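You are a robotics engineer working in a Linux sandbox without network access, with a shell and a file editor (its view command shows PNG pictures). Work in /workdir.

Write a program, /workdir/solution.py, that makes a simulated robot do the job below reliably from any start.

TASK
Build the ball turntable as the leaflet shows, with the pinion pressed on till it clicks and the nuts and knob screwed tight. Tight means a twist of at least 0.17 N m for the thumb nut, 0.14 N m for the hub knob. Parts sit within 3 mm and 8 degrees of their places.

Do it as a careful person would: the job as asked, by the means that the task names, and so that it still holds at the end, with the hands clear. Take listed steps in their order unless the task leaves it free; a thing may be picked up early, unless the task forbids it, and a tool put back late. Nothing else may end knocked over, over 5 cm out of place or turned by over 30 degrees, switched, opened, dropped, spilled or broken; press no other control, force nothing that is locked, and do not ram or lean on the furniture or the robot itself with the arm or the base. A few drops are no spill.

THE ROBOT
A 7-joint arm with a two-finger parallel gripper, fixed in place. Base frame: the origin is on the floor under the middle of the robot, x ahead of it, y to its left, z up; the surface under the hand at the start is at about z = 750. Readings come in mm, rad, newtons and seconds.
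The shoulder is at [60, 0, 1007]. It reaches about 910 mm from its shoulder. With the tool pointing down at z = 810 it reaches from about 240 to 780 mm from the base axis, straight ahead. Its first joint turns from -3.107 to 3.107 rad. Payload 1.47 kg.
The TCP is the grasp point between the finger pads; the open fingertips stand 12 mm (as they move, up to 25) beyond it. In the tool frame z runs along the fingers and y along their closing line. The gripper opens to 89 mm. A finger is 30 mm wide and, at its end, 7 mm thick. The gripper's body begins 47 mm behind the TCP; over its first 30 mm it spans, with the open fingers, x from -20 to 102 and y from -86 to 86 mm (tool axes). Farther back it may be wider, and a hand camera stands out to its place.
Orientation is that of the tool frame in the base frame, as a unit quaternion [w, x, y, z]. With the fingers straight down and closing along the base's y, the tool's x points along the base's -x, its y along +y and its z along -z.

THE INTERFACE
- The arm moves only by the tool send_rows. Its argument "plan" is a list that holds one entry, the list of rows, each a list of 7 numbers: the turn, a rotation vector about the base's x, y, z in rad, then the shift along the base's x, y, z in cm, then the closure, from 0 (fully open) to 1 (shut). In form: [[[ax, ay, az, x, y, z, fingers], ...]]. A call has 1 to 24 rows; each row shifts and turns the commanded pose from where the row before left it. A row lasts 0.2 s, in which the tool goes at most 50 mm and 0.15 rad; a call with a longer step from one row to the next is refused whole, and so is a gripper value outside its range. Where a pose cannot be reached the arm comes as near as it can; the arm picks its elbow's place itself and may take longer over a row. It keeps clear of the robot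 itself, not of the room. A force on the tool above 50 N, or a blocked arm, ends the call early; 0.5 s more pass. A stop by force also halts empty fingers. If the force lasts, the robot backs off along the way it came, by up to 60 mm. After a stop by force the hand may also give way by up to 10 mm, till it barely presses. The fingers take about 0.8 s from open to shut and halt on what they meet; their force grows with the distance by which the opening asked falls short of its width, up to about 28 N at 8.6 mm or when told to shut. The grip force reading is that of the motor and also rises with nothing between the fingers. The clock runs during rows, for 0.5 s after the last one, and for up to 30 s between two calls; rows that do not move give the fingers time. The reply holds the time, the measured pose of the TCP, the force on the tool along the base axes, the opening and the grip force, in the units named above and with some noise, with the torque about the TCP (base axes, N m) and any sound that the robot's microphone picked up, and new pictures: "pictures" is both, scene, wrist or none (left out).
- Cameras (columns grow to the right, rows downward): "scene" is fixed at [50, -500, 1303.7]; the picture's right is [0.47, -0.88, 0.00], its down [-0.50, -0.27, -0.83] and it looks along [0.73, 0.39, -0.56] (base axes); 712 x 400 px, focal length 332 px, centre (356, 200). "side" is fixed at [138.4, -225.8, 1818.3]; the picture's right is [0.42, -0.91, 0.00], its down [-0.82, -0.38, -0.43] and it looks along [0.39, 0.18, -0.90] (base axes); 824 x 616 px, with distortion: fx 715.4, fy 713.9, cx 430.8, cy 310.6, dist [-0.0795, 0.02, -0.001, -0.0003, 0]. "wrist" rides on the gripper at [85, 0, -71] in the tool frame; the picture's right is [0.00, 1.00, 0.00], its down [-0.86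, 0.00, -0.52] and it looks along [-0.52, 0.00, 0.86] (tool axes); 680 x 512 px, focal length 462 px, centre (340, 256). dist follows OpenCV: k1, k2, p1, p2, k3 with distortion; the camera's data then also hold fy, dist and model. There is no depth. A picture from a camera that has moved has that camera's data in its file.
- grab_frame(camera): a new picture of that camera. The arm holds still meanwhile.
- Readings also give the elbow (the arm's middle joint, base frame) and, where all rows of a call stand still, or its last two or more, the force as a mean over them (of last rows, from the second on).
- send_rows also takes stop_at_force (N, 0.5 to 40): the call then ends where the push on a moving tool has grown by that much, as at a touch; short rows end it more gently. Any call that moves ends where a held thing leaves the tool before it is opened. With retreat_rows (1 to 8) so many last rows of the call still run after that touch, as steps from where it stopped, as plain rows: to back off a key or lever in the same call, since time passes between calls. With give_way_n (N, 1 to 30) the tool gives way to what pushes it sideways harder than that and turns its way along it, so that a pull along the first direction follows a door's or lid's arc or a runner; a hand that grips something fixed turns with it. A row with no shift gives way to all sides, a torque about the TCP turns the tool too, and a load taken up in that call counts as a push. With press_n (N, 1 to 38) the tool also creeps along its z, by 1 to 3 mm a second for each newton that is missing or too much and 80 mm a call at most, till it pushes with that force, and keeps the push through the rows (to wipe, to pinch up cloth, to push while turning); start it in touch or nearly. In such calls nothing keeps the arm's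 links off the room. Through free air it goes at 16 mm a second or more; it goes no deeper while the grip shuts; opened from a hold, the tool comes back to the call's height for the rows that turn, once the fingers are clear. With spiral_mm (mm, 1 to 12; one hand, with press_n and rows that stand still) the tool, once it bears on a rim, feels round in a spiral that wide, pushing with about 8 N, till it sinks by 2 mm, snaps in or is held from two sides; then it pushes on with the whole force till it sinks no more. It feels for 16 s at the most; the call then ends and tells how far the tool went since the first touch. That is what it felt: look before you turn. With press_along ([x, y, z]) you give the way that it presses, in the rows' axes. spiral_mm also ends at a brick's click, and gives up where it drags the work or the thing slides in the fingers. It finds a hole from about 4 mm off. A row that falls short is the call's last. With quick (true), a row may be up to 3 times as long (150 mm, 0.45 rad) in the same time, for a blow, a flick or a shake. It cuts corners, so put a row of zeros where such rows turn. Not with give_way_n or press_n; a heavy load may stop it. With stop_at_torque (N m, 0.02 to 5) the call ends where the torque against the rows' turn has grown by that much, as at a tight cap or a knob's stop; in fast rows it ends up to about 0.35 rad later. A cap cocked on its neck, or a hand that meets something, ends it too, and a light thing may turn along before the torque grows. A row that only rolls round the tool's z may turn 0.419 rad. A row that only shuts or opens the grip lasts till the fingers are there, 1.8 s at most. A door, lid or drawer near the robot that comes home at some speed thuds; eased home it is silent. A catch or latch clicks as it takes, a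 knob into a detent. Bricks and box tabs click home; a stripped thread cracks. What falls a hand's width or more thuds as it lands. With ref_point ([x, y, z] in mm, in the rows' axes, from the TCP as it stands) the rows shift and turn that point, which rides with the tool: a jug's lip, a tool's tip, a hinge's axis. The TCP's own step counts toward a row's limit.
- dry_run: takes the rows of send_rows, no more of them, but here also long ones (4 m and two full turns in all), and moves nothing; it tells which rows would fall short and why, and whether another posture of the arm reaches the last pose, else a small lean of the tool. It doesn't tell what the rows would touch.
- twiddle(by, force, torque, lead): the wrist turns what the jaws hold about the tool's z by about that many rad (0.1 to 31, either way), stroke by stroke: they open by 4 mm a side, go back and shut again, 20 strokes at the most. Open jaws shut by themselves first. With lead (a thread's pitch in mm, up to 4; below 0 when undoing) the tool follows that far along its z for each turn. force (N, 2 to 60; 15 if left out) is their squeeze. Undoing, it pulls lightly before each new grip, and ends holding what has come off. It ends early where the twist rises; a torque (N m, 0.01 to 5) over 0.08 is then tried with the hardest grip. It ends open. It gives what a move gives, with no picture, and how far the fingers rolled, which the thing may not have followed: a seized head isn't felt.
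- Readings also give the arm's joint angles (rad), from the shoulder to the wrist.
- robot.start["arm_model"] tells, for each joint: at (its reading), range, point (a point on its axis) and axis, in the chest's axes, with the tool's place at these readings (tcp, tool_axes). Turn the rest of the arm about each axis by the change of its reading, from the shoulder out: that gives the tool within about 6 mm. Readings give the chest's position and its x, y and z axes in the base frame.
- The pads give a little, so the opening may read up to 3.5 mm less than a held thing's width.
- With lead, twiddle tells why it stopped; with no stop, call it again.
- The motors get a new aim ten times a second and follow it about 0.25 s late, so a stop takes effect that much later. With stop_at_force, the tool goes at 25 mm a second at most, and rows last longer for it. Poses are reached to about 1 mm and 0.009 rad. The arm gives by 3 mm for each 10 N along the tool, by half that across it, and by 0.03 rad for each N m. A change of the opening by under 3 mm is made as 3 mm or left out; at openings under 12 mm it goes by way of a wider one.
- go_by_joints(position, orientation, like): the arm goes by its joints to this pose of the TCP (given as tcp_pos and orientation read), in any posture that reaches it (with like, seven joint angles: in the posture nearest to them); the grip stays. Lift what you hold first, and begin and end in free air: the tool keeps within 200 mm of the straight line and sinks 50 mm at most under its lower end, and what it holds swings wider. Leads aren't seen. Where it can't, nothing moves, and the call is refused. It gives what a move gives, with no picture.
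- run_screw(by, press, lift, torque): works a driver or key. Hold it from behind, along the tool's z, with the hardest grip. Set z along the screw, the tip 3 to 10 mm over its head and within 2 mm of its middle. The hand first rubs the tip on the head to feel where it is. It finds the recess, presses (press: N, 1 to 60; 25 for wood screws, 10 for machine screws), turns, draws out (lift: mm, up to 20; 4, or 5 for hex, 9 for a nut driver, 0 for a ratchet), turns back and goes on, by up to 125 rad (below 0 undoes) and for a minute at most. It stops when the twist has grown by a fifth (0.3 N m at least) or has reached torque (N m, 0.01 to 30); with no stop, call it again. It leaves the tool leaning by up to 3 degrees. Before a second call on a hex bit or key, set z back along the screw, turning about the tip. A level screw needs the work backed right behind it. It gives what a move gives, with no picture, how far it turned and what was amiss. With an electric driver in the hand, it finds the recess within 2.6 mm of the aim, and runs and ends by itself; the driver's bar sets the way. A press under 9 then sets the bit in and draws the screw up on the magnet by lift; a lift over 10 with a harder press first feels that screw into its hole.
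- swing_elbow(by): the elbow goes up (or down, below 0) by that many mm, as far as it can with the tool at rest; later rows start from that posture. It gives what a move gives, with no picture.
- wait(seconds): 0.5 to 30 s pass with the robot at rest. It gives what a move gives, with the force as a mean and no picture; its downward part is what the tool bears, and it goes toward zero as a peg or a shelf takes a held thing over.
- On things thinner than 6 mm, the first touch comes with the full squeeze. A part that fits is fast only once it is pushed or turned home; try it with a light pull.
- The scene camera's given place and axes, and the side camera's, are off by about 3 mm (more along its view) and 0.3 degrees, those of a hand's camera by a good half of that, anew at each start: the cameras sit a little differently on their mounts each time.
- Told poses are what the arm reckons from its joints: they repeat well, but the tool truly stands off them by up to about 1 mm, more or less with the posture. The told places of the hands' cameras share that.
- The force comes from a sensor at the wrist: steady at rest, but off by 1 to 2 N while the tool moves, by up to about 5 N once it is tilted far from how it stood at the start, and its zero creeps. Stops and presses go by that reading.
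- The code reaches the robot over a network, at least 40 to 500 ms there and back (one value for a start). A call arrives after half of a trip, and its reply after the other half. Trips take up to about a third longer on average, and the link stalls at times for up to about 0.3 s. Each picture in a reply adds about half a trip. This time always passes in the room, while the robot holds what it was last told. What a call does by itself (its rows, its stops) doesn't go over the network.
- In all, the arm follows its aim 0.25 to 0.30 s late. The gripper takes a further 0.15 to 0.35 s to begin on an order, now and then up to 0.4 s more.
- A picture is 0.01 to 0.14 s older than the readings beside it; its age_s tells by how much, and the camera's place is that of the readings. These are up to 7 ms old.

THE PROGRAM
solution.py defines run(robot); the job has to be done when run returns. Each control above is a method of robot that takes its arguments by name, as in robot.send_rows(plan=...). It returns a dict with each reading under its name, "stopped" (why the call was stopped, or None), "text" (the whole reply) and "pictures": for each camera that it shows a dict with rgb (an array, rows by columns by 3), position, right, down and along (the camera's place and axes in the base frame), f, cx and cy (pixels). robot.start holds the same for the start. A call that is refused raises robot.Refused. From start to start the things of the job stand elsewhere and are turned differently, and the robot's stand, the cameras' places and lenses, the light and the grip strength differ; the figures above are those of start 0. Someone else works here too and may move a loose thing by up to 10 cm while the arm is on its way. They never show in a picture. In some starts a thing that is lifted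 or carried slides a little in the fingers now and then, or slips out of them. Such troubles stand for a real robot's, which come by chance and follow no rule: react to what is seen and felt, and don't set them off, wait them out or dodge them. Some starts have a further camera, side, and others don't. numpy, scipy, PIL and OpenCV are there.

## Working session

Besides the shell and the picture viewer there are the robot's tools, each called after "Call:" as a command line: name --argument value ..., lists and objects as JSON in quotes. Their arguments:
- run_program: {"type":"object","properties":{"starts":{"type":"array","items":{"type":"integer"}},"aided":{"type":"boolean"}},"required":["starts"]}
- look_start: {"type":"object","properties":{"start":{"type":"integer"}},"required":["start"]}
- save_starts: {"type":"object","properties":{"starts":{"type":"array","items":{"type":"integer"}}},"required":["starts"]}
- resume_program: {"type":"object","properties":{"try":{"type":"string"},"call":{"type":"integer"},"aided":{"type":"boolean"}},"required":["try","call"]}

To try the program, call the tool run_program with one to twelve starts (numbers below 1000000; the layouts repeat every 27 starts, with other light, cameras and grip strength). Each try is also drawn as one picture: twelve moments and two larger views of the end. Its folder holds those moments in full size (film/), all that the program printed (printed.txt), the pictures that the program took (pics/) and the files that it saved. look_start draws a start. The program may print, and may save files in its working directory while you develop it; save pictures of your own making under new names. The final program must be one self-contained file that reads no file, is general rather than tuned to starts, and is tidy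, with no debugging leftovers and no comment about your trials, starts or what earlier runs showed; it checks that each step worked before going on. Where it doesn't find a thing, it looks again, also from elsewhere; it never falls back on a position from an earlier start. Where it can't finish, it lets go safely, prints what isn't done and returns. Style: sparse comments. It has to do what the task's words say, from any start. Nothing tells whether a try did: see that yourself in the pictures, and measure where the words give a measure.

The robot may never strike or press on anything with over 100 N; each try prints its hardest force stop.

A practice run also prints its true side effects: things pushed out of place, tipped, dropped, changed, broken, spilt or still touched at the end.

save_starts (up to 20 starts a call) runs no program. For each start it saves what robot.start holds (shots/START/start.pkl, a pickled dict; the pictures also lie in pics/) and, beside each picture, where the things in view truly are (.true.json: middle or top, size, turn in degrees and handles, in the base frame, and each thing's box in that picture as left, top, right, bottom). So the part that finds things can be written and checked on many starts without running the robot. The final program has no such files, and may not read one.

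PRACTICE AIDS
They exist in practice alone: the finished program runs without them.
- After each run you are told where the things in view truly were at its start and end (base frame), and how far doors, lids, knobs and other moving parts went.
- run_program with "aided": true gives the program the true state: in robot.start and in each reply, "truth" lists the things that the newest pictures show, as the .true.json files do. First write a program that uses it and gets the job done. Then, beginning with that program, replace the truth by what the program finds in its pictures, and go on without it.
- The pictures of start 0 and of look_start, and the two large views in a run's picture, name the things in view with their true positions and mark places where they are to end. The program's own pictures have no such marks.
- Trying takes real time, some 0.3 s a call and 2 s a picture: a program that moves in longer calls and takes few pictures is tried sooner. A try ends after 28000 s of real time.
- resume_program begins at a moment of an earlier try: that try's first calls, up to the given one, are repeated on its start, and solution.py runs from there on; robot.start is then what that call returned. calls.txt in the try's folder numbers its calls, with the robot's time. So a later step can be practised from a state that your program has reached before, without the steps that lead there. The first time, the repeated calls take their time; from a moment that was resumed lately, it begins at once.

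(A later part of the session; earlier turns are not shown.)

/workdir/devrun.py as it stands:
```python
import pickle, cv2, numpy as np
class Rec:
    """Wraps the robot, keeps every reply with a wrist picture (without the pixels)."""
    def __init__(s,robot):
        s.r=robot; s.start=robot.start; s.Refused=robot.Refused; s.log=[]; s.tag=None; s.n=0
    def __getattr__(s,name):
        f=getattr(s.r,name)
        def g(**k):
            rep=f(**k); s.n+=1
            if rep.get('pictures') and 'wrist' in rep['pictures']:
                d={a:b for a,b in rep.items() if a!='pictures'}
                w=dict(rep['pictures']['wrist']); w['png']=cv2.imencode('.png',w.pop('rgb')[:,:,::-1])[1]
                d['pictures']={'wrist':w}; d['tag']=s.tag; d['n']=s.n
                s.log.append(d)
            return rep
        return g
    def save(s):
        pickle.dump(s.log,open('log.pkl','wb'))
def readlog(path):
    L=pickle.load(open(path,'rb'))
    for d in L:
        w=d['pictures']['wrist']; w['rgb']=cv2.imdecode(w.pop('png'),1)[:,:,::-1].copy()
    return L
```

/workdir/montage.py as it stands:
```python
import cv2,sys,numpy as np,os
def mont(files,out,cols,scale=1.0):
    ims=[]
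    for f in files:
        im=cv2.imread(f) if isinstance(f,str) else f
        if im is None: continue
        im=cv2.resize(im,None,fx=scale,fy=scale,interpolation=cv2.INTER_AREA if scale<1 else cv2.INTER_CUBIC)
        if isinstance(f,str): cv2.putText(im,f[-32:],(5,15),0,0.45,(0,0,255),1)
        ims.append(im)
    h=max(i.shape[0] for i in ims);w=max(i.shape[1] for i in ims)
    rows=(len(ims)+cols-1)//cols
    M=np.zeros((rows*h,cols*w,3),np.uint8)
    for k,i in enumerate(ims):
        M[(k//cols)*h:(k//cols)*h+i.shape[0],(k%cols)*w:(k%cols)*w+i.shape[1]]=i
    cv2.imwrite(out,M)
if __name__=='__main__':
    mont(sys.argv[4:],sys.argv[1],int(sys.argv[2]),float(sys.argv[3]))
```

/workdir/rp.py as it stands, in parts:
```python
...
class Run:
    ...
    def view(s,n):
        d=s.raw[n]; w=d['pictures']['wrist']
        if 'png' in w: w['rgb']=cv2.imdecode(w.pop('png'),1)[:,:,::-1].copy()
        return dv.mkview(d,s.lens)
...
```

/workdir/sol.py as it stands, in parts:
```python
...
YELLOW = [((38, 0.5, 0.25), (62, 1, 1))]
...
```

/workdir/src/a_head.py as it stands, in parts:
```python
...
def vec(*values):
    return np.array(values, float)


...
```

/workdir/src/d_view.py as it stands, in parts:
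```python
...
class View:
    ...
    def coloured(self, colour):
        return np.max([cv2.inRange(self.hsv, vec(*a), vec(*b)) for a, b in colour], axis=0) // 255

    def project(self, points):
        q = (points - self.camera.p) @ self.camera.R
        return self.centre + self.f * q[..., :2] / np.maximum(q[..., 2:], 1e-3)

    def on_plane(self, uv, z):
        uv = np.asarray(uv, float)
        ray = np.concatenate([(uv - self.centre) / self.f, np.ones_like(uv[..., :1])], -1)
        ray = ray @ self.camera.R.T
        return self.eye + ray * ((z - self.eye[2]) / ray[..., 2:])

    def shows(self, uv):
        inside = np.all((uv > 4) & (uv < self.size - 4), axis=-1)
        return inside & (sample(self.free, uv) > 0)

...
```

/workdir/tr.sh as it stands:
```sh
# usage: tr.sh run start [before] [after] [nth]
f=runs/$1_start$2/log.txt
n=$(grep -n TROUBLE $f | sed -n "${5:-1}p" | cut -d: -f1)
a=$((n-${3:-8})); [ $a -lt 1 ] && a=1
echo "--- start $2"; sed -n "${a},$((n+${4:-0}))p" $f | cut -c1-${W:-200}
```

Call:
run_program --starts '[124,125,126,127,128,129,130,131,132,133,134,135]'

```text
start 124: the program ran to its end; ended at 1223 s after 363 calls; force stops 0; side effects: none; picture: runs/028_start124/film.png
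truly, at the start (base frame, mm): pancake stepper middle [420.0, 299.0, 768.0], turned 18.0 degrees; double gear middle [628.0, 267.0, 765.0], turned 168.0 degrees; ball bearing middle [568.0, 215.0, 767.0], turned -90.0 degrees; big gear middle [658.0, 158.0, 774.0], turned -90.0 degrees; spacer tube middle [692.0, 270.0, 779.0], turned 44.0 degrees; spacer tube middle [685.0, 234.0, 779.0], turned -90.0 degrees; bridge plate middle [538.0, 155.0, 767.0], turned 0.0 degrees; round platter middle [640.0, -212.0, 766.0], turned -90.0 degrees; ball stand middle [695.0, -332.0, 771.0], turned -90.0 degrees; practice ball middle [499.0, -198.0, 776.0], turned -115.0 degrees; ball stand middle [627.0, -332.0, 771.0], turned -90.0 degrees; practice ball middle [381.0, -254.0, 770.0], turned -101.0 degrees; ball stand middle [564.0, -315.0, 771.0], turned -172.0 degrees; practice ball middle [443.0, -310.0, 770.0], turned -167.0 degrees; thumb nut middle [682.0, 30.0, 762.0], turned -90.0 degrees; thumb nut middle [682.0, -25.0, 762.0], turned -90.0 degrees
truly, at the end (base frame, mm): pancake stepper middle [581.0, 24.0, 786.0], turned -90.0 degrees; double gear middle [580.0, -13.0, 804.0], turned 109.0 degrees; ball bearing middle [581.0, -60.0, 799.0], turned -106.0 degrees; big gear middle [581.0, -60.0, 821.0], turned -112.0 degrees; spacer tube middle [622.0, -14.0, 791.0], turned 113.0 degrees; spacer tube middle [538.0, -14.0, 791.0], turned -156.0 degrees; bridge plate middle [581.0, -14.0, 816.0], turned 0.0 degrees; round platter middle [580.0, -60.0, 850.0], turned 30.0 degrees; ball stand middle [558.0, -99.0, 861.0], turned -61.0 degrees; practice ball middle [626.0, -59.0, 894.0], turned -85.0 degrees; ball stand middle [626.0, -59.0, 861.0], turned -45.0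 degrees; practice ball middle [558.0, -99.0, 894.0], turned -71.0 degrees; ball stand middle [557.0, -19.0, 861.0], turned -113.0 degrees; practice ball middle [557.0, -19.0, 894.0], turned -77.0 degrees; thumb nut middle [538.0, -14.0, 825.0], turned 160.0 degrees; thumb nut middle [622.0, -14.0, 825.0], turned -66.0 degrees
The turntable is built.

start 125: the program ran to its end; ended at 2250 s after 587 calls; force stops 0; side effects: tt ball0 on the floor; picture: runs/028_start125/film.png
truly, at the start (base frame, mm): pancake stepper middle [414.0, 244.0, 768.0], turned 17.0 degrees; double gear middle [652.0, 375.0, 765.0], turned -90.0 degrees; ball bearing middle [618.0, 315.0, 767.0], turned -90.0 degrees; big gear middle [708.0, 258.0, 774.0], turned -90.0 degrees; spacer tube middle [743.0, 370.0, 779.0], turned 28.0 degrees; spacer tube middle [553.0, 113.0, 779.0], turned 0.0 degrees; bridge plate middle [588.0, 255.0, 767.0], turned 0.0 degrees; round platter middle [709.0, -111.0, 766.0], turned -163.0 degrees; ball stand middle [755.0, -247.0, 771.0], turned 176.0 degrees; practice ball middle [508.0, -81.0, 776.0], turned -65.0 degrees; ball stand middle [670.0, -254.0, 771.0], turned -94.0 degrees; practice ball middle [467.0, -223.0, 770.0], turned 178.0 degrees; ball stand middle [577.0, -91.0, 771.0], turned 146.0 degrees; practice ball middle [598.0, -141.0, 776.0], turned 122.0 degrees; thumb nut middle [732.0, 130.0, 762.0], turned -90.0 degrees; thumb nut middle [732.0, 75.0, 762.0], turned -90.0 degrees
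truly, at the end (base frame, mm): pancake stepper middle [630.0, 125.0, 786.0], turned -90.0 degrees; double gear middle [630.0, 87.0, 804.0], turned -104.0 degrees; ball bearing middle [630.0, 40.0, 799.0], turned -105.0 degrees; big gear middle [630.0, 40.0, 821.0], turned -112.0 degrees; spacer tube middle [672.0, 86.0, 791.0], turned 160.0 degrees; spacer tube middle [588.0, 87.0, 791.0], turned 1.0 degrees; bridge plate middle [630.0, 87.0, 816.0], turned 0.0 degrees; round platter middle [630.0, 40.0, 850.0], turned -91.0 degrees; ball stand middle [607.0, 80.0, 861.0], turned -63.0 degrees; practice ball middle [764.0, -356.0, 20.0], turned -46.0 degrees; ball stand middle [608.0, 1.0, 861.0], turned -94.0 degrees; practice ball middle [607.0, 80.0, 894.0], turned -152.0 degrees; ball stand middle [677.0, 40.0, 861.0], turned -124.0 degrees; practice ball middle [677.0, 40.0, 894.0], turned 126.0 degrees; thumb nut middle [672.0, 87.0, 825.0], turned -34.0 degrees; thumb nut middle [588.0, 87.0, 825.0], turned 113.0 degrees
ball: it isn't where it was seen
ball: it is nowhere to be seen
ball: it is nowhere to be seen
ball: it is nowhere to be seen
ball: it is nowhere to be seen
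ball: it is nowhere to be seen
ball: it is nowhere to be seen
ball: it is nowhere to be seen
ball: it is nowhere to be seen
ball: it is nowhere to be seen
ball: it is nowhere to be seen
ball: it is nowhere to be seen
ball: it is nowhere to be seen
Stopped at ball: it is nowhere to be seen. Not done: ball.

start 126: the program ran to its end; ended at 1281 s after 392 calls; force stops 0; side effects: none; picture: runs/028_start126/film.png
truly, at the start (base frame, mm): pancake stepper middle [504.0, 349.0, 772.0], turned -103.0 degrees; double gear middle [582.0, 296.0, 765.0], turned 45.0 degrees; ball bearing middle [568.0, 215.0, 767.0], turned -90.0 degrees; big gear middle [658.0, 158.0, 774.0], turned -90.0 degrees; spacer tube middle [685.0, 280.0, 779.0], turned -90.0 degrees; spacer tube middle [685.0, 234.0, 779.0], turned -90.0 degrees; bridge plate middle [538.0, 155.0, 767.0], turned 0.0 degrees; round platter middle [640.0, -212.0, 766.0], turned -90.0 degrees; ball stand middle [709.0, -324.0, 771.0], turned 38.0 degrees; practice ball middle [462.0, -151.0, 776.0], turned -121.0 degrees; ball stand middle [627.0, -332.0, 771.0], turned -90.0 degrees; practice ball middle [402.0, -267.0, 770.0], turned -142.0 degrees; ball stand middle [532.0, -315.0, 771.0], turned -2.0 degrees; practice ball middle [484.0, -393.0, 770.0], turned -151.0 degrees; thumb nut middle [682.0, 30.0, 762.0], turned -90.0 degrees; thumb nut middle [679.0, 74.0, 762.0], turned 12.0 degrees
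truly, at the end (base frame, mm): pancake stepper middle [580.0, 25.0, 786.0], turned -90.0 degrees; double gear middle [580.0, -13.0, 804.0], turned 79.0 degrees; ball bearing middle [580.0, -60.0, 799.0], turned -120.0 degrees; big gear middle [580.0, -60.0, 821.0], turned -112.0 degrees; spacer tube middle [622.0, -13.0, 791.0], turned -24.0 degrees; spacer tube middle [538.0, -14.0, 791.0], turned -158.0 degrees; bridge plate middle [581.0, -14.0, 816.0], turned 0.0 degrees; round platter middle [581.0, -60.0, 850.0], turned 30.0 degrees; ball stand middle [558.0, -20.0, 861.0], turned 38.0 degrees; practice ball middle [627.0, -59.0, 894.0], turned 167.0 degrees; ball stand middle [627.0, -59.0, 861.0], turned 30.0 degrees; practice ball middle [558.0, -20.0, 894.0], turned -81.0 degrees; ball stand middle [558.0, -99.0, 861.0], turned 163.0 degrees; practice ball middle [558.0, -99.0, 894.0], turned 179.0 degrees; thumb nut middle [622.0, -13.0, 825.0], turned 160.0 degrees; thumb nut middle [538.0, -13.0, 825.0], turned 65.0 degrees
double gear: it isn't where it was seen
The turntable is built.

start 127: the program ran to its end; ended at 1287 s after 393 calls; force stops 0; side effects: none; picture: runs/028_start127/film.png
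truly, at the start (base frame, mm): pancake stepper middle [518.0, 422.0, 774.0], turned 146.0 degrees; double gear middle [623.0, 402.0, 765.0], turned -109.0 degrees; ball bearing middle [568.0, 315.0, 767.0], turned -90.0 degrees; big gear middle [658.0, 258.0, 774.0], turned -90.0 degrees; spacer tube middle [685.0, 380.0, 779.0], turned -90.0 degrees; spacer tube middle [685.0, 334.0, 779.0], turned -90.0 degrees; bridge plate middle [538.0, 255.0, 767.0], turned 0.0 degrees; round platter middle [640.0, -112.0, 766.0], turned -90.0 degrees; ball stand middle [722.0, -261.0, 769.0], turned 142.0 degrees; practice ball middle [479.0, 31.0, 776.0], turned 157.0 degrees; ball stand middle [627.0, -232.0, 771.0], turned -90.0 degrees; practice ball middle [414.0, -206.0, 770.0], turned -93.0 degrees; ball stand middle [559.0, -232.0, 771.0], turned -90.0 degrees; practice ball middle [492.0, -212.0, 777.0], turned -90.0 degrees; thumb nut middle [682.0, 130.0, 762.0], turned -90.0 degrees; thumb nut middle [682.0, 75.0, 762.0], turned -90.0 degrees
truly, at the end (base frame, mm): pancake stepper middle [580.0, 125.0, 786.0], turned -90.0 degrees; double gear middle [580.0, 86.0, 804.0], turned -172.0 degrees; ball bearing middle [580.0, 40.0, 799.0], turned -120.0 degrees; big gear middle [580.0, 40.0, 821.0], turned -120.0 degrees; spacer tube middle [623.0, 87.0, 791.0], turned 30.0 degrees; spacer tube middle [538.0, 87.0, 791.0], turned -135.0 degrees; bridge plate middle [581.0, 87.0, 816.0], turned 0.0 degrees; round platter middle [580.0, 40.0, 850.0], turned 30.0 degrees; ball stand middle [558.0, 0.0, 861.0], turned -116.0 degrees; practice ball middle [557.0, 81.0, 894.0], turned 82.0 degrees; ball stand middle [627.0, 41.0, 861.0], turned -74.0 degrees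; practice ball middle [558.0, 0.0, 894.0], turned -92.0 degrees; ball stand middle [557.0, 81.0, 861.0], turned 0.0 degrees; practice ball middle [627.0, 41.0, 894.0], turned -90.0 degrees; thumb nut middle [538.0, 87.0, 825.0], turned -23.0 degrees; thumb nut middle [622.0, 87.0, 825.0], turned -126.0 degrees
thumb nut: it slipped out of the fingers
The turntable is built.

start 128: the program ran to its end; ended at 1603 s after 468 calls; force stops 0; side effects: none; picture: runs/028_start128/film.png
truly, at the start (base frame, mm): pancake stepper middle [562.0, 303.0, 771.0], turned 0.0 degrees; double gear middle [667.0, 242.0, 765.0], turned -114.0 degrees; ball bearing middle [618.0, 165.0, 767.0], turned -90.0 degrees; big gear middle [708.0, 108.0, 774.0], turned -90.0 degrees; spacer tube middle [735.0, 230.0, 779.0], turned -90.0 degrees; spacer tube middle [735.0, 184.0, 779.0], turned -90.0 degrees; bridge plate middle [588.0, 105.0, 767.0], turned 0.0 degrees; round platter middle [661.0, -275.0, 766.0], turned 83.0 degrees; ball stand middle [769.0, -380.0, 771.0], turned 99.0 degrees; practice ball middle [518.0, -198.0, 776.0], turned 34.0 degrees; ball stand middle [677.0, -382.0, 771.0], turned -90.0 degrees; practice ball middle [409.0, -326.0, 770.0], turned 179.0 degrees; ball stand middle [609.0, -382.0, 771.0], turned -90.0 degrees; practice ball middle [538.0, -326.0, 776.0], turned 52.0 degrees; thumb nut middle [729.0, -2.0, 762.0], turned -21.0 degrees; thumb nut middle [732.0, -75.0, 762.0], turned -90.0 degrees
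truly, at the end (base frame, mm): pancake stepper middle [630.0, -25.0, 786.0], turned -90.0 degrees; double gear middle [630.0, -63.0, 804.0], turned -174.0 degrees; ball bearing middle [630.0, -110.0, 799.0], turned -119.0 degrees; big gear middle [630.0, -110.0, 821.0], turned -119.0 degrees; spacer tube middle [672.0, -63.0, 791.0], turned -52.0 degrees; spacer tube middle [588.0, -63.0, 791.0], turned -160.0 degrees; bridge plate middle [630.0, -63.0, 816.0], turned 0.0 degrees; round platter middle [630.0, -110.0, 850.0], turned 151.0 degrees; ball stand middle [607.0, -70.0, 861.0], turned 99.0 degrees; practice ball middle [607.0, -70.0, 894.0], turned 139.0 degrees; ball stand middle [675.0, -110.0, 861.0], turned 151.0 degrees; practice ball middle [608.0, -150.0, 894.0], turned -151.0 degrees; ball stand middle [608.0, -150.0, 861.0], turned -41.0 degrees; practice ball middle [675.0, -110.0, 894.0], turned 52.0 degrees; thumb nut middle [588.0, -64.0, 825.0], turned -143.0 degrees; thumb nut middle [672.0, -64.0, 825.0], turned -67.0 degrees
ball stand: it doesn't sit right
ball stand: it doesn't sit right
ball stand: it slipped out of the fingers
ball stand: it slipped out of the fingers
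The turntable is built.

start 129: the program ran to its end; ended at 1515 s after 408 calls; force stops 0; side effects: none; picture: runs/028_start129/film.png
truly, at the start (base frame, mm): pancake stepper middle [492.0, 331.0, 772.0], turned -45.0 degrees; double gear middle [635.0, 396.0, 765.0], turned -62.0 degrees; ball bearing middle [618.0, 315.0, 767.0], turned -90.0 degrees; big gear middle [705.0, 240.0, 774.0], turned 9.0 degrees; spacer tube middle [735.0, 380.0, 779.0], turned -90.0 degrees; spacer tube middle [533.0, 153.0, 779.0], turned -31.0 degrees; bridge plate middle [588.0, 255.0, 767.0], turned 0.0 degrees; round platter middle [690.0, -112.0, 766.0], turned -90.0 degrees; ball stand middle [779.0, -254.0, 769.0], turned -8.0 degrees; practice ball middle [517.0, -47.0, 776.0], turned 64.0 degrees; ball stand middle [677.0, -232.0, 771.0], turned -90.0 degrees; practice ball middle [435.0, -142.0, 770.0], turned -24.0 degrees; ball stand middle [573.0, -213.0, 771.0], turned 21.0 degrees; practice ball middle [441.0, -281.0, 770.0], turned -115.0 degrees; thumb nut middle [732.0, 114.0, 762.0], turned -65.0 degrees; thumb nut middle [739.0, 57.0, 762.0], turned -85.0 degrees
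truly, at the end (base frame, mm): pancake stepper middle [630.0, 125.0, 786.0], turned -90.0 degrees; double gear middle [630.0, 87.0, 804.0], turned -98.0 degrees; ball bearing middle [630.0, 40.0, 799.0], turned -120.0 degrees; big gear middle [630.0, 40.0, 821.0], turned -22.0 degrees; spacer tube middle [672.0, 86.0, 791.0], turned -96.0 degrees; spacer tube middle [587.0, 87.0, 791.0], turned -115.0 degrees; bridge plate middle [630.0, 87.0, 816.0], turned 0.0 degrees; round platter middle [630.0, 40.0, 850.0], turned 30.0 degrees; ball stand middle [607.0, 0.0, 861.0], turned 66.0 degrees; practice ball middle [676.0, 41.0, 894.0], turned -10.0 degrees; ball stand middle [676.0, 41.0, 861.0], turned -47.0 degrees; practice ball middle [606.0, 80.0, 894.0], turned 21.0 degrees; ball stand middle [606.0, 80.0, 861.0], turned 81.0 degrees; practice ball middle [607.0, 0.0, 894.0], turned -70.0 degrees; thumb nut middle [672.0, 87.0, 825.0], turned 162.0 degrees; thumb nut middle [588.0, 87.0, 825.0], turned -48.0 degrees
thumb nut: it slipped out of the fingers
The turntable is built.

start 130: the program ran to its end; ended at 1296 s after 203 calls; force stops 0; side effects: none; picture: runs/028_start130/film.png
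truly, at the start (base frame, mm): pancake stepper middle [497.0, 323.0, 774.0], turned 177.0 degrees; double gear middle [631.0, 278.0, 765.0], turned -58.0 degrees; ball bearing middle [568.0, 215.0, 767.0], turned -90.0 degrees; big gear middle [658.0, 158.0, 774.0], turned -90.0 degrees; spacer tube middle [685.0, 280.0, 779.0], turned -90.0 degrees; spacer tube middle [685.0, 234.0, 779.0], turned -90.0 degrees; bridge plate middle [538.0, 155.0, 767.0], turned 0.0 degrees; round platter middle [640.0, -212.0, 766.0], turned -90.0 degrees; ball stand middle [700.0, -383.0, 769.0], turned 157.0 degrees; practice ball middle [487.0, -118.0, 776.0], turned 172.0 degrees; ball stand middle [627.0, -332.0, 771.0], turned -90.0 degrees; practice ball middle [465.0, -230.0, 776.0], turned -11.0 degrees; ball stand middle [528.0, -220.0, 771.0], turned -177.0 degrees; practice ball middle [510.0, -334.0, 776.0], turned -17.0 degrees; thumb nut middle [682.0, 30.0, 762.0], turned -90.0 degrees; thumb nut middle [682.0, -25.0, 762.0], turned -90.0 degrees
truly, at the end (base frame, mm): pancake stepper middle [497.0, 323.0, 774.0], turned 177.0 degrees; double gear middle [631.0, 278.0, 765.0], turned -58.0 degrees; ball bearing middle [540.0, -92.0, 771.0], turned -104.0 degrees; big gear middle [658.0, 158.0, 774.0], turned -90.0 degrees; spacer tube middle [685.0, 280.0, 779.0], turned -90.0 degrees; spacer tube middle [685.0, 234.0, 779.0], turned -90.0 degrees; bridge plate middle [538.0, 155.0, 767.0], turned 0.0 degrees; round platter middle [640.0, -212.0, 766.0], turned -90.0 degrees; ball stand middle [700.0, -383.0, 769.0], turned 157.0 degrees; practice ball middle [487.0, -118.0, 776.0], turned 172.0 degrees; ball stand middle [627.0, -332.0, 771.0], turned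 -90.0 degrees; practice ball middle [465.0, -230.0, 776.0], turned -11.0 degrees; ball stand middle [528.0, -220.0, 771.0], turned -177.0 degrees; practice ball middle [510.0, -334.0, 776.0], turned -17.0 degrees; thumb nut middle [682.0, 30.0, 762.0], turned -90.0 degrees; thumb nut middle [682.0, -25.0, 762.0], turned -90.0 degrees
bearing: it slipped out of the fingers
bearing: there is no way to take it
bearing: there is no way to take it
bearing: there is no way to take it
bearing: there is no way to take it
bearing: there is no way to take it
bearing: there is no way to take it
bearing: there is no way to take it
bearing: there is no way to take it
bearing: there is no way to take it
bearing: there is no way to take it
bearing: there is no way to take it
Stopped at bearing: there is no way to take it. Not done: bearing, motor, double gear, pinion, big gear, spacer tube, spacer tube, bridge, thumb nut, thumb nut, platter, knob, ball stand, ball stand, ball stand, ball, ball, ball.

start 131: the program ran to its end; ended at 1336 s after 383 calls; force stops 0; side effects: none; picture: runs/028_start131/film.png
truly, at the start (base frame, mm): pancake stepper middle [384.0, 241.0, 768.0], turned -123.0 degrees; double gear middle [603.0, 412.0, 765.0], turned -72.0 degrees; ball bearing middle [568.0, 315.0, 767.0], turned -90.0 degrees; big gear middle [658.0, 258.0, 774.0], turned -90.0 degrees; spacer tube middle [677.0, 372.0, 779.0], turned -72.0 degrees; spacer tube middle [685.0, 334.0, 779.0], turned -90.0 degrees; bridge plate middle [538.0, 255.0, 767.0], turned 0.0 degrees; round platter middle [640.0, -112.0, 766.0], turned -90.0 degrees; ball stand middle [719.0, -249.0, 771.0], turned 4.0 degrees; practice ball middle [515.0, -83.0, 776.0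], turned 69.0 degrees; ball stand middle [627.0, -232.0, 771.0], turned -90.0 degrees; practice ball middle [433.0, -286.0, 770.0], turned 4.0 degrees; ball stand middle [559.0, -232.0, 771.0], turned -90.0 degrees; practice ball middle [405.0, -154.0, 770.0], turned -25.0 degrees; thumb nut middle [687.0, 183.0, 762.0], turned 29.0 degrees; thumb nut middle [682.0, 75.0, 762.0], turned -90.0 degrees
truly, at the end (base frame, mm): pancake stepper middle [580.0, 125.0, 786.0], turned -90.0 degrees; double gear middle [580.0, 87.0, 804.0], turned -109.0 degrees; ball bearing middle [580.0, 40.0, 799.0], turned -105.0 degrees; big gear middle [580.0, 40.0, 821.0], turned -120.0 degrees; spacer tube middle [622.0, 86.0, 791.0], turned -66.0 degrees; spacer tube middle [538.0, 86.0, 791.0], turned -135.0 degrees; bridge plate middle [580.0, 87.0, 816.0], turned 0.0 degrees; round platter middle [580.0, 40.0, 850.0], turned 32.0 degrees; ball stand middle [626.0, 41.0, 861.0], turned 50.0 degrees; practice ball middle [559.0, 1.0, 894.0], turned 159.0 degrees; ball stand middle [555.0, 80.0, 861.0], turned 3.0 degrees; practice ball middle [626.0, 41.0, 894.0], turned -44.0 degrees; ball stand middle [559.0, 1.0, 861.0], turned -88.0 degrees; practice ball middle [555.0, 80.0, 894.0], turned 33.0 degrees; thumb nut middle [622.0, 87.0, 825.0], turned 68.0 degrees; thumb nut middle [538.0, 87.0, 825.0], turned -48.0 degrees
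ball: the hand met something
The turntable is built.

start 132: the program ran to its end; ended at 1266 s after 382 calls; force stops 0; side effects: none; picture: runs/028_start132/film.png
truly, at the start (base frame, mm): pancake stepper middle [473.0, 253.0, 772.0], turned 34.0 degrees; double gear middle [602.0, 175.0, 765.0], turned -90.0 degrees; ball bearing middle [568.0, 115.0, 767.0], turned -90.0 degrees; big gear middle [658.0, 58.0, 774.0], turned -90.0 degrees; spacer tube middle [685.0, 180.0, 779.0], turned -90.0 degrees; spacer tube middle [685.0, 134.0, 779.0], turned -90.0 degrees; bridge plate middle [538.0, 55.0, 767.0], turned 0.0 degrees; round platter middle [640.0, -312.0, 766.0], turned -90.0 degrees; ball stand middle [705.0, -450.0, 771.0], turned 90.0 degrees; practice ball middle [459.0, -63.0, 776.0], turned -165.0 degrees; ball stand middle [526.0, -365.0, 771.0], turned -174.0 degrees; practice ball middle [411.0, -436.0, 770.0], turned -148.0 degrees; ball stand middle [568.0, -431.0, 771.0], turned 57.0 degrees; practice ball middle [567.0, -511.0, 770.0], turned 83.0 degrees; thumb nut middle [682.0, -70.0, 762.0], turned -90.0 degrees; thumb nut middle [682.0, -125.0, 762.0], turned -90.0 degrees
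truly, at the end (base frame, mm): pancake stepper middle [581.0, -76.0, 786.0], turned -90.0 degrees; double gear middle [580.0, -113.0, 804.0], turned 30.0 degrees; ball bearing middle [580.0, -160.0, 799.0], turned -105.0 degrees; big gear middle [580.0, -160.0, 821.0], turned -120.0 degrees; spacer tube middle [622.0, -114.0, 791.0], turned -25.0 degrees; spacer tube middle [538.0, -114.0, 791.0], turned -159.0 degrees; bridge plate middle [580.0, -114.0, 816.0], turned 0.0 degrees; round platter middle [580.0, -160.0, 850.0], turned 31.0 degrees; ball stand middle [557.0, -121.0, 861.0], turned 76.0 degrees; practice ball middle [627.0, -160.0, 894.0], turned 135.0 degrees; ball stand middle [627.0, -160.0, 861.0], turned -54.0 degrees; practice ball middle [557.0, -121.0, 894.0], turned -88.0 degrees; ball stand middle [558.0, -200.0, 861.0], turned -152.0 degrees; practice ball middle [558.0, -200.0, 894.0], turned 60.0 degrees; thumb nut middle [538.0, -114.0, 825.0], turned 160.0 degrees; thumb nut middle [622.0, -114.0, 825.0], turned -68.0 degrees
The turntable is built.

start 133: the program ran to its end; ended at 1440 s after 428 calls; force stops 0; side effects: none; picture: runs/028_start133/film.png
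truly, at the start (base frame, mm): pancake stepper middle [341.0, 107.0, 768.0], turned -72.0 degrees; double gear middle [553.0, 233.0, 765.0], turned -148.0 degrees; ball bearing middle [568.0, 165.0, 767.0], turned -90.0 degrees; big gear middle [658.0, 108.0, 774.0], turned -90.0 degrees; spacer tube middle [685.0, 230.0, 779.0], turned -90.0 degrees; spacer tube middle [685.0, 184.0, 779.0], turned -90.0 degrees; bridge plate middle [538.0, 105.0, 767.0], turned 0.0 degrees; round platter middle [640.0, -262.0, 766.0], turned -90.0 degrees; ball stand middle [705.0, -368.0, 771.0], turned -39.0 degrees; practice ball middle [464.0, -29.0, 776.0], turned -18.0 degrees; ball stand middle [523.0, -256.0, 771.0], turned 83.0 degrees; practice ball middle [346.0, -319.0, 770.0], turned -42.0 degrees; ball stand middle [559.0, -382.0, 771.0], turned -90.0 degrees; practice ball middle [394.0, -400.0, 770.0], turned 54.0 degrees; thumb nut middle [682.0, -20.0, 762.0], turned -90.0 degrees; thumb nut middle [682.0, -75.0, 762.0], turned -90.0 degrees
truly, at the end (base frame, mm): pancake stepper middle [580.0, -25.0, 786.0], turned -90.0 degrees; double gear middle [580.0, -63.0, 804.0], turned -158.0 degrees; ball bearing middle [580.0, -110.0, 799.0], turned -120.0 degrees; big gear middle [580.0, -110.0, 821.0], turned -120.0 degrees; spacer tube middle [622.0, -64.0, 791.0], turned -22.0 degrees; spacer tube middle [538.0, -64.0, 791.0], turned -158.0 degrees; bridge plate middle [580.0, -64.0, 816.0], turned 0.0 degrees; round platter middle [580.0, -110.0, 850.0], turned -90.0 degrees; ball stand middle [557.0, -150.0, 861.0], turned 50.0 degrees; practice ball middle [557.0, -70.0, 894.0], turned -48.0 degrees; ball stand middle [557.0, -70.0, 861.0], turned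 -97.0 degrees; practice ball middle [626.0, -110.0, 894.0], turned -42.0 degrees; ball stand middle [626.0, -110.0, 861.0], turned -3.0 degrees; practice ball middle [557.0, -150.0, 894.0], turned 84.0 degrees; thumb nut middle [538.0, -63.0, 825.0], turned -35.0 degrees; thumb nut middle [622.0, -64.0, 825.0], turned 101.0 degrees
motor: it isn't where it was seen
platter: it slipped out of the fingers
ball stand: it slipped out of the fingers
ball stand: it slipped out of the fingers
The turntable is built.

start 134: the program ran to its end; ended at 1757 s after 449 calls; force stops 0; side effects: none; picture: runs/028_start134/film.png
truly, at the start (base frame, mm): pancake stepper middle [470.0, 407.0, 774.0], turned -116.0 degrees; double gear middle [566.0, 414.0, 765.0], turned 165.0 degrees; ball bearing middle [568.0, 315.0, 767.0], turned -90.0 degrees; big gear middle [658.0, 258.0, 774.0], turned -90.0 degrees; spacer tube middle [685.0, 380.0, 779.0], turned -90.0 degrees; spacer tube middle [685.0, 334.0, 779.0], turned -90.0 degrees; bridge plate middle [538.0, 255.0, 767.0], turned 0.0 degrees; round platter middle [640.0, -112.0, 766.0], turned -90.0 degrees; ball stand middle [708.0, -275.0, 769.0], turned -133.0 degrees; practice ball middle [480.0, 28.0, 776.0], turned -42.0 degrees; ball stand middle [620.0, -253.0, 771.0], turned 118.0 degrees; practice ball middle [325.0, -122.0, 770.0], turned 9.0 degrees; ball stand middle [528.0, -187.0, 771.0], turned -170.0 degrees; practice ball middle [465.0, -248.0, 776.0], turned -37.0 degrees; thumb nut middle [684.0, 187.0, 762.0], turned 69.0 degrees; thumb nut middle [682.0, 75.0, 762.0], turned -90.0 degrees
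truly, at the end (base frame, mm): pancake stepper middle [581.0, 125.0, 786.0], turned -90.0 degrees; double gear middle [580.0, 86.0, 804.0], turned 142.0 degrees; ball bearing middle [580.0, 40.0, 799.0], turned -104.0 degrees; big gear middle [580.0, 40.0, 821.0], turned -105.0 degrees; spacer tube middle [538.0, 87.0, 791.0], turned -159.0 degrees; spacer tube middle [622.0, 86.0, 791.0], turned 159.0 degrees; bridge plate middle [580.0, 86.0, 816.0], turned 0.0 degrees; round platter middle [580.0, 40.0, 850.0], turned -90.0 degrees; ball stand middle [557.0, -1.0, 861.0], turned 179.0 degrees; practice ball middle [627.0, 39.0, 894.0], turned -148.0 degrees; ball stand middle [557.0, 80.0, 861.0], turned -168.0 degrees; practice ball middle [557.0, 80.0, 894.0], turned 40.0 degrees; ball stand middle [627.0, 39.0, 861.0], turned 176.0 degrees; practice ball middle [557.0, -1.0, 894.0], turned -6.0 degrees; thumb nut middle [622.0, 86.0, 825.0], turned 108.0 degrees; thumb nut middle [538.0, 86.0, 825.0], turned -60.0 degrees
pinion: it isn't where it was seen
pinion: it isn't where it was seen
pinion: it isn't where it was seen
pinion: it isn't where it was seen
spacer tube: it isn't where it was seen
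spacer tube: it isn't where it was seen
spacer tube: it slipped out of the fingers
The turntable is built.

start 135: the program ran to its end; ended at 1171 s after 384 calls; force stops 0; side effects: none; picture: runs/028_start135/film.png
truly, at the start (base frame, mm): pancake stepper middle [395.0, 332.0, 768.0], turned 64.0 degrees; double gear middle [556.0, 279.0, 765.0], turned -17.0 degrees; ball bearing middle [568.0, 215.0, 767.0], turned -90.0 degrees; big gear middle [658.0, 158.0, 774.0], turned -90.0 degrees; spacer tube middle [685.0, 280.0, 779.0], turned -90.0 degrees; spacer tube middle [501.0, 77.0, 779.0], turned 43.0 degrees; bridge plate middle [538.0, 155.0, 767.0], turned 0.0 degrees; round platter middle [640.0, -212.0, 766.0], turned -90.0 degrees; ball stand middle [695.0, -332.0, 771.0], turned -90.0 degrees; practice ball middle [459.0, -102.0, 776.0], turned -44.0 degrees; ball stand middle [611.0, -339.0, 771.0], turned 175.0 degrees; practice ball middle [409.0, -408.0, 770.0], turned 13.0 degrees; ball stand middle [550.0, -346.0, 771.0], turned -36.0 degrees; practice ball middle [502.0, -275.0, 776.0], turned -154.0 degrees; thumb nut middle [682.0, 30.0, 762.0], turned -90.0 degrees; thumb nut middle [682.0, -25.0, 762.0], turned -90.0 degrees
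truly, at the end (base frame, mm): pancake stepper middle [580.0, 25.0, 786.0], turned -90.0 degrees; double gear middle [580.0, -14.0, 804.0], turned -38.0 degrees; ball bearing middle [580.0, -60.0, 799.0], turned -121.0 degrees; big gear middle [580.0, -60.0, 821.0], turned -119.0 degrees; spacer tube middle [622.0, -14.0, 791.0], turned -21.0 degrees; spacer tube middle [538.0, -13.0, 791.0], turned -20.0 degrees; bridge plate middle [580.0, -14.0, 816.0], turned 0.0 degrees; round platter middle [580.0, -60.0, 850.0], turned 30.0 degrees; ball stand middle [558.0, -20.0, 861.0], turned -149.0 degrees; practice ball middle [558.0, -20.0, 894.0], turned -149.0 degrees; ball stand middle [627.0, -60.0, 861.0], turned -138.0 degrees; practice ball middle [558.0, -100.0, 894.0], turned -32.0 degrees; ball stand middle [558.0, -100.0, 861.0], turned 55.0 degrees; practice ball middle [627.0, -60.0, 894.0], turned 176.0 degrees; thumb nut middle [538.0, -14.0, 825.0], turned -36.0 degrees; thumb nut middle [622.0, -14.0, 825.0], turned -67.0 degrees
The turntable is built.
```

```bash
cd /workdir; grep -n "== ball$" runs/028_start125/log.txt | head -3; awk '/^== ball$/{c++} c>=1' runs/028_start125/log.txt | head -90 | cut -c1-150 | grep -v "^  #.* 1   t\|lined\|follow"
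```

```text
523:== ball
549:== ball
593:== ball
== ball
  #315  8  pic t=1211 [ 571.6 -184.6  844.9] F [-0.2  0.4  0.8] gap 88.3  
    meas ball [ 597.7 -140.8  756.2] t[ 0. -0.] y0.1 tilt 0.00 m 0.76
    plan [ 597.7 -140.8  790.6] t[ 0. -0.] y-149.9 INV 58 
  #316  12  pic t=1216 [ 596.5 -141.2  829.9] F [ 0.1 -0.5 -0.3] gap 58.3  
    meas ball [ 597.6 -140.6  756. ] t[-0. -0.] y0.1 tilt 0.00 m 0.78
    plan [ 597.6 -140.6  790.4] t[-0. -0.] y-149.9 INV 58 
  #318  4 stop_at=6  t=1221 [ 595.7 -141.1  790. ] F [ 0.2 -0.8 -0.2] gap 58.3  
  #319  2   t=1224 [ 595.6 -141.   790.1] F [ 0.2 -0.5 -0.1] gap 34.3  
  #320  2 stop_at=15  t=1225 [ 596.6 -141.1  800.6] F [ 0.2 -0.6 -0.2] gap 34.3  
  #321  3  pic t=1227 [ 596.5 -140.7  816.1] F [ 0.2 -0.5 -0.2] gap 34.3  
  #322  18  pic t=1232 [673.5  39.1 924.1] F [ 0.2 -0.6  0. ] gap 34.3  
  #324  2   t=1235 [674.4  39.  917. ] F [ 0.3 -0.5 -0.3] gap 34.3  
  #325  2   t=1236 [674.2  39.5 917.3] F [ 0.1 -0.3 -0.2] gap 34.3  
  #326  2   t=1238 [675.1  38.8 916.4] F [ 0.2 -0.4 -0.2] gap 34.3  
  #327  7 stop_at=3  t=1240 [675.3  38.7 906.7] F [ 0.4 -0.5 -0.3] gap 34.3  
  #328  2   t=1242 [675.3  38.7 906.8] F [ 0.5 -0.6 -0.3] gap 48.9  
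  #329  3   t=1244 [675.1  38.8 919.1] F [ 0.3 -0.2 -0.1] gap 48.9  
  #330  3  pic t=1246 [675.   38.4 947.2] F [ 0.2 -0.4 -0.1] gap 48.9  
  #331  8  pic t=1248 [631.8  14.7 961.4] F [-0.5 -0.1  0.1] gap 88.8  
    at_seat ball [ 0.1  0.2 -0.3] [677.1  40.1 873.8] t[-0.  0.] y-0.5 m 0.83
DONE ball t=1248 cpu=134
== ball
  #332  12  pic t=1252 [ 481.7 -124.5  843.9] F [-0.3  0.3  1. ] gap 88.8  
    MISS ball [511.8 -90.3 756.8] t[0. 0.] y0.1 tilt 0.00 m -0.00
  #333  24   t=1259 [509.7 -85.6 860.1] F [ 0.  -0.3  0.1] gap 88.8  
  #334  9  pic t=1261 [516.8 -74.8 859.9] F [ 0.  -0.3 -0.3] gap 88.8  
    MISS ball [517.3 -72.9 756.1] t[0. 0.] y0.1 tilt 0.00 m 0.00
TROUBLE in approach it isn't where it was seen
  #335  24   t=1268 [ 495.3 -166.5 1108.1] F [ 0.7 -0.6 -0.3] gap 88.8  
  #336  16  pic t=1272 [ 479.1 -232.9 1108.7] F [ 0.1 -0.5 -0.3] gap 88.8  
  #338 go_by_joints    t=1277 [ 453.5 -219.3 1056.3] F [ 0.3 -0.2 -0.3] gap 88.8  
  #339  13  pic t=1280 [ 480.6  -99.1 1100.3] F [ 0.  -0.3  0.2] gap 88.8  
  #340  8  pic t=1283 [ 481.7   50.8 1090.5] F [-0.1  0.4  0.8] gap 88.8  
  #341  8  pic t=1286 [ 483.6  203.4 1082. ] F [-0.4  0.7  0.8] gap 88.8  
  #342  8  pic t=1289 [ 483.9  357.4 1076. ] F [-0.7  1.2  1.2] gap 88.8  
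LIST ball [ 468 -223  770] t0 m0.74
  #343  21  pic t=1295 [ 442.  -265.3  837.9] F [-0.6  0.7  0.6] gap 88.8  
    meas ball [ 467.3 -222.6  748.9] t[0. 0.] y0.2 tilt 0.00 m 0.69
    plan [ 467.3 -222.6  783.3] t[0. 0.] y-119.8 INV 58 
  #344  8  pic t=1299 [ 466.7 -221.2  822.9] F [ 0.  -0.4 -0.3] gap 58.1  
    meas ball [ 467.2 -222.7  749.6] t[0. 0.] y0.3 tilt 0.00 m 0.71
    plan [ 467.2 -222.7  784. ] t[0. 0.] y-119.7 INV 58 
  #346  4 stop_at=6  t=1304 [ 466.9 -222.3  784.5] F [ 0.1 -0.3 -0.1] gap 58.1  
  #347  2   t=1306 [ 466.8 -222.3  784.7] F [ 0.1 -0.4 -0.1] gap 34.0  
  #348  2 stop_at=15  t=1308 [ 466.9 -221.4  794.7] F [ 0.1  0.  -0.4] gap 34.0  
  #349  3  pic t=1309 [ 466.5 -221.4  809.3] F [-0.3 -0.1 -0.3] gap 34.0  
  #350  24   t=1316 [605.6  80.5 926.2] F [ 0.  -0.4 -0.4] gap 34.0  
  #351  1  pic t=1317 [605.7  80.5 926.3] F [-0.2  0.  -0.3] gap 34.0  
  #353  2   t=1320 [606.2  80.4 918. ] F [ 0.  -0.3 -0.3] gap 34.0  
  #354  2   t=1322 [606.4  80.4 918.7] F [-0.1 -0.4  0. ] gap 34.0  
  #355  2   t=1323 [606.4  80.4 918.4] F [ 0.2 -0.1 -0.2] gap 34.0  
  #356  2   t=1324 [606.2  81.  918.4] F [-0.1 -0.3 -0.2] gap 34.0  
  #357  2   t=1326 [606.8  80.3 918.6] F [ 0.6 -0.1 -0.3] gap 34.0  
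  #358  7 stop_at=3  t=1328 [607.1  80.6 908.1] F [ 0.1 -0.3 -0.4] gap 34.0  
  #359  2   t=1330 [607.2  80.6 908.4] F [ 0.2 -0.3 -0.1] gap 48.9  
  #360  3   t=1332 [607.2  80.3 920.8] F [ 0.2 -0.3 -0.4] gap 48.9  
  #361  3  pic t=1333 [607.5  80.5 948.6] F [ 0.1  0.  -0.3] gap 48.9  
  #362  8  pic t=1336 [606.1  30.1 962.4] F [-0.1  1.2  1.1] gap 88.8  
    at_seat ball [ 0.2  0.  -0.4] [607.   80.4 873.8] t[-0.  0.] y0.1 m 0.81
DONE ball t=1336 cpu=138
== ball
  #363  12  pic t=1340 [ 555.9  280.2 1069.7] F [-0.6  2.1  1.5] gap 88.8  
  #364  8  pic t=1343 [ 555.9  125.7 1072. ] F [-0.6  1.8  1.5] gap 88.8  
  #365  8  pic t=1346 [ 556.1  -29.  1076.1] F [-0.3  1.2  1. ] gap 88.8  
  #366  8  pic t=1349 [ 556.3 -182.3 1084.3] F [0.  0.9 0.8] gap 88.8  
  #367  7  pic t=1352 [ 556.4 -318.8 1093.5] F [0.2 0.4 0.6] gap 88.8  
LIST 
  #368  24   t=1358 [ 499.4 -222.1 1093.9] F [ 0.  -1.1 -1.1] gap 88.8  
  #369  12  pic t=1362 [ 486.6 -194.7  956.6] F [ 0.3 -0.5 -2. ] gap 88.8  
  #370  15  pic t=1366 [ 679.3 -195.2  956.8] F [ 0.  -1.3 -2.3] gap 88.8  
  #371  20  pic t=1371 [ 407.4 -113.7  956.6] F [-0.4 -0.1  0.3] gap 88.8  
  #372  4   t=1373 [ 407.4 -113.1 1049.9] F [-0.1  0.3  0.1] gap 88.8  
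  #373 go_by_joints    t=1375 [ 488.1 -140.4 1056.9] F [ 0.4 -0.5 -0.3] gap 88.8  
  #374  12  pic t=1379 [ 410.1 -111.9  956.5] F [-0.3 -0.3  0.4] gap 88.8  
  #375  10  pic t=1382 [ 681.4 -132.3  956.4] F [-0.1  0.6  0.9] gap 88.8  
  #376  24   t=1388 [431.5 125.9 955.4] F [-0.2 -1.5 -2.4] gap 88.8  
  #377  1  pic t=1390 [431.6 125.8 955.4] F [ 0.  -1.4 -1.9] gap 88.8  
  #378  20  pic t=1395 [660.8  49.2 955.6] F [-0.3 -0.1  0.2] gap 88.8  
  #379  20  pic t=1401 [487.6 188.7 955.8] F [0.1 1.4 1.3] gap 88.8  
  #380  24   t=1407 [646.  259.2 955.4] F [-0.2 -0.9 -1.8] gap 88.8  
```

```bash
cd /workdir && W=170 sh tr.sh 028 130 14 22 1
```

```text
--- start 130
  #9  9  pic t=43 [567.3 166.6 834.9] F [0.2 0.2 0. ] gap 88.8  
    meas bearing [567.2 215.9 763.4] t[-0.  0.] y0.0 tilt 0.00 m 0.81
    plan [567.2 215.9 788.3] t[-0.  0.] y-90.0 INV 39.8 
  #10  8  pic t=49 [567.1 216.2 806.7] F [ 0.3 -0.1 -0.1] gap 40.0  
    meas bearing [567.2 215.9 764.2] t[ 0. -0.] y0.1 tilt 0.00 m 0.79
    plan [567.2 215.9 789. ] t[ 0. -0.] y-89.9 INV 39.8 
  #11  1   t=53 [567.1 216.2 807.9] F [0.2 0.1 0.1] gap 40.0  
  #12  2 stop_at=6  t=54 [567.5 216.3 789.3] F [ 0.3 -0.1 -0.2] gap 40.0  
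  #13  2   t=56 [567.4 216.3 789.4] F [ 0.2 -0.1  0. ] gap 22.0  
  #14  2 stop_at=15  t=57 [567.3 216.2 799.4] F [ 0.  -0.6 -0.3] gap 22.0  
  #15  3  pic t=59 [567.2 216.2 814.2] F [ 0.1 -0.1 -0.1] gap 22.0  
    hold [-0.9  0.  25.4] sup 0.90 n 135 world [567.2 215.4 788.7] t[0.2 0.1] y-0.1
  #16  21  pic t=64 [580.1 -58.  913.5] F [ 0.  -0.3  0.1] gap 0.0 STOP row 19: the held thing left the tool 
  #17  4   t=66 [580.  -58.  913.3] F [ 0.1 -0.1 -0.1] gap 0.0  
TROUBLE in check_grip it slipped out of the fingers
  #18  8  pic t=68 [ 554.4 -103.1  866.8] F [ 0.3  0.1 -0.3] gap 88.8  
  #19  19  pic t=73 [589.5 -65.4 882.3] F [-0.1  0.  -0.2] gap 88.8  
    at_seat bearing [ 0.7  1.9 -2.1] [580.6 -57.2 793.3] t[ 0. -0.] y0.2 m 0.00
    STRAY ['[539.4 -90.8 767.8] t[ 0. -0.] y0.0']
  #20  19  pic t=80 [ 514.8 -134.3  839. ] F [ 0.2 -0.1 -0.2] gap 88.8  
    meas bearing [539.5 -90.7 767.3] t[-0.  0.] y0.1 tilt 0.00 m 0.81
    NO PLAN
    NO PLAN
TROUBLE in approach there is no way to take it
  #21  6  pic t=83 [ 554.  -102.4  866.4] F [ 0.1  0.2 -0.3] gap 88.8  
  #22  19  pic t=88 [588.9 -65.3 882.1] F [ 0.2 -0.2  0. ] gap 88.8  
    at_seat bearing [ 0.6  2.2 -1.7] [580.6 -57.  793.6] t[ 0. -0.] y0.2 m 0.00
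    STRAY ['[539.5 -90.8 768. ] t[ 0. -0.] y0.1']
  #23  19  pic t=95 [ 514.  -134.3  838.8] F [ 0.3  0.1 -0.2] gap 88.8  
    meas bearing [539.5 -90.8 767.1] t[-0.  0.] y0.1 tilt 0.00 m 0.80
    NO PLAN
    NO PLAN
TROUBLE in approach there is no way to take it
  #24  6  pic t=98 [ 554.6 -102.   866.5] F [ 0.2  0.1 -0.3] gap 88.8  
  #25  19  pic t=103 [589.4 -65.5 881.9] F [-0.1 -0.3  0.1] gap 88.8  
    at_seat bearing [ 0.5  2.1 -1.8] [580.5 -57.  793.6] t[ 0. -0.] y0.2 m 0.00
    STRAY ['[539.5 -90.9 767.9] t[ 0. -0.] y0.1']
```

```bash
cd /workdir && cat > v.py <<'EOF'
from rp import *
r=Run('028',125); p=vec(508,-81,776)
for n in sorted(r.raw):
    if n>334: break
    v=r.view(n); uv=v.project(p[None])
    m=v.coloured(YELLOW).astype(np.uint8); k,lab,st,c=cv2.connectedComponentsWithStats(m)
    B=[]
    for i in range(1,k):
        q=v.on_plane(c[i],776); s=v.f/((q-v.eye)@v.camera.R[:,2]); rad=np.sqrt(st[i,4]/np.pi)/s
        if rad>14.5: B.append(q[:2].round().astype(int).tolist())
    if v.shows(uv)[0] or (B and n>230): print(n,f"t{r.raw[n]['time']:.0f}",'sees' if v.shows(uv)[0] else '-',m[int(uv[0,1]),int(uv[0,0])] if v.shows(uv)[0] else '',B)
EOF
python3 v.py; grep -n "^==\|^DONE" runs/028_start125/log.txt | grep DONE | awk '{printf "%s %s %s; ",$2,$3,$4}'
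```

```text
5 t10 sees 1 [[508, -81], [598, -142], [468, -219]]
6 t13 sees 1 [[508, -81], [598, -141], [468, -221]]
110 t321 sees 1 [[508, -76]]
156 t452 sees 0 []
232 t883 -  [[598, -143], [474, -216]]
250 t951 sees 0 []
251 t955 sees 0 []
261 t1080 sees 0 []
262 t1082 sees 0 [[477, -213], [598, -141]]
263 t1088 -  [[598, -141]]
268 t1100 -  [[598, -141]]
269 t1106 sees 0 [[597, -143]]
275 t1114 sees 0 [[598, -143]]
278 t1120 sees 0 [[601, -145]]
297 t1168 sees 0 []
298 t1172 -  [[597, -140]]
305 t1192 -  [[480, -202]]
313 t1205 sees 0 [[472, -215]]
314 t1208 sees 0 [[598, -142]]
315 t1211 sees 0 [[598, -141]]
316 t1216 sees 0 [[597, -141]]
321 t1227 sees 0 [[572, -155]]
322 t1232 sees 1 [[554, -30]]
330 t1246 sees 0 [[608, 1]]
331 t1248 -  [[684, 43]]
332 t1252 sees 0 []
334 t1261 sees 0 []
base t=24 cpu=23; bearing t=93 cpu=29; motor t=134 cpu=31; double gear t=174; pinion t=234 cpu=38; big gear t=288; spacer tube t=344; spacer tube t=412; bridge t=456 cpu=86; thumb nut t=651; thumb nut t=842; platter t=886 cpu=106; knob t=1080 cpu=116; ball stand t=1123; ball stand t=1168; ball stand t=1208; ball t=1248 cpu=134; ball t=1336 cpu=138; 
```

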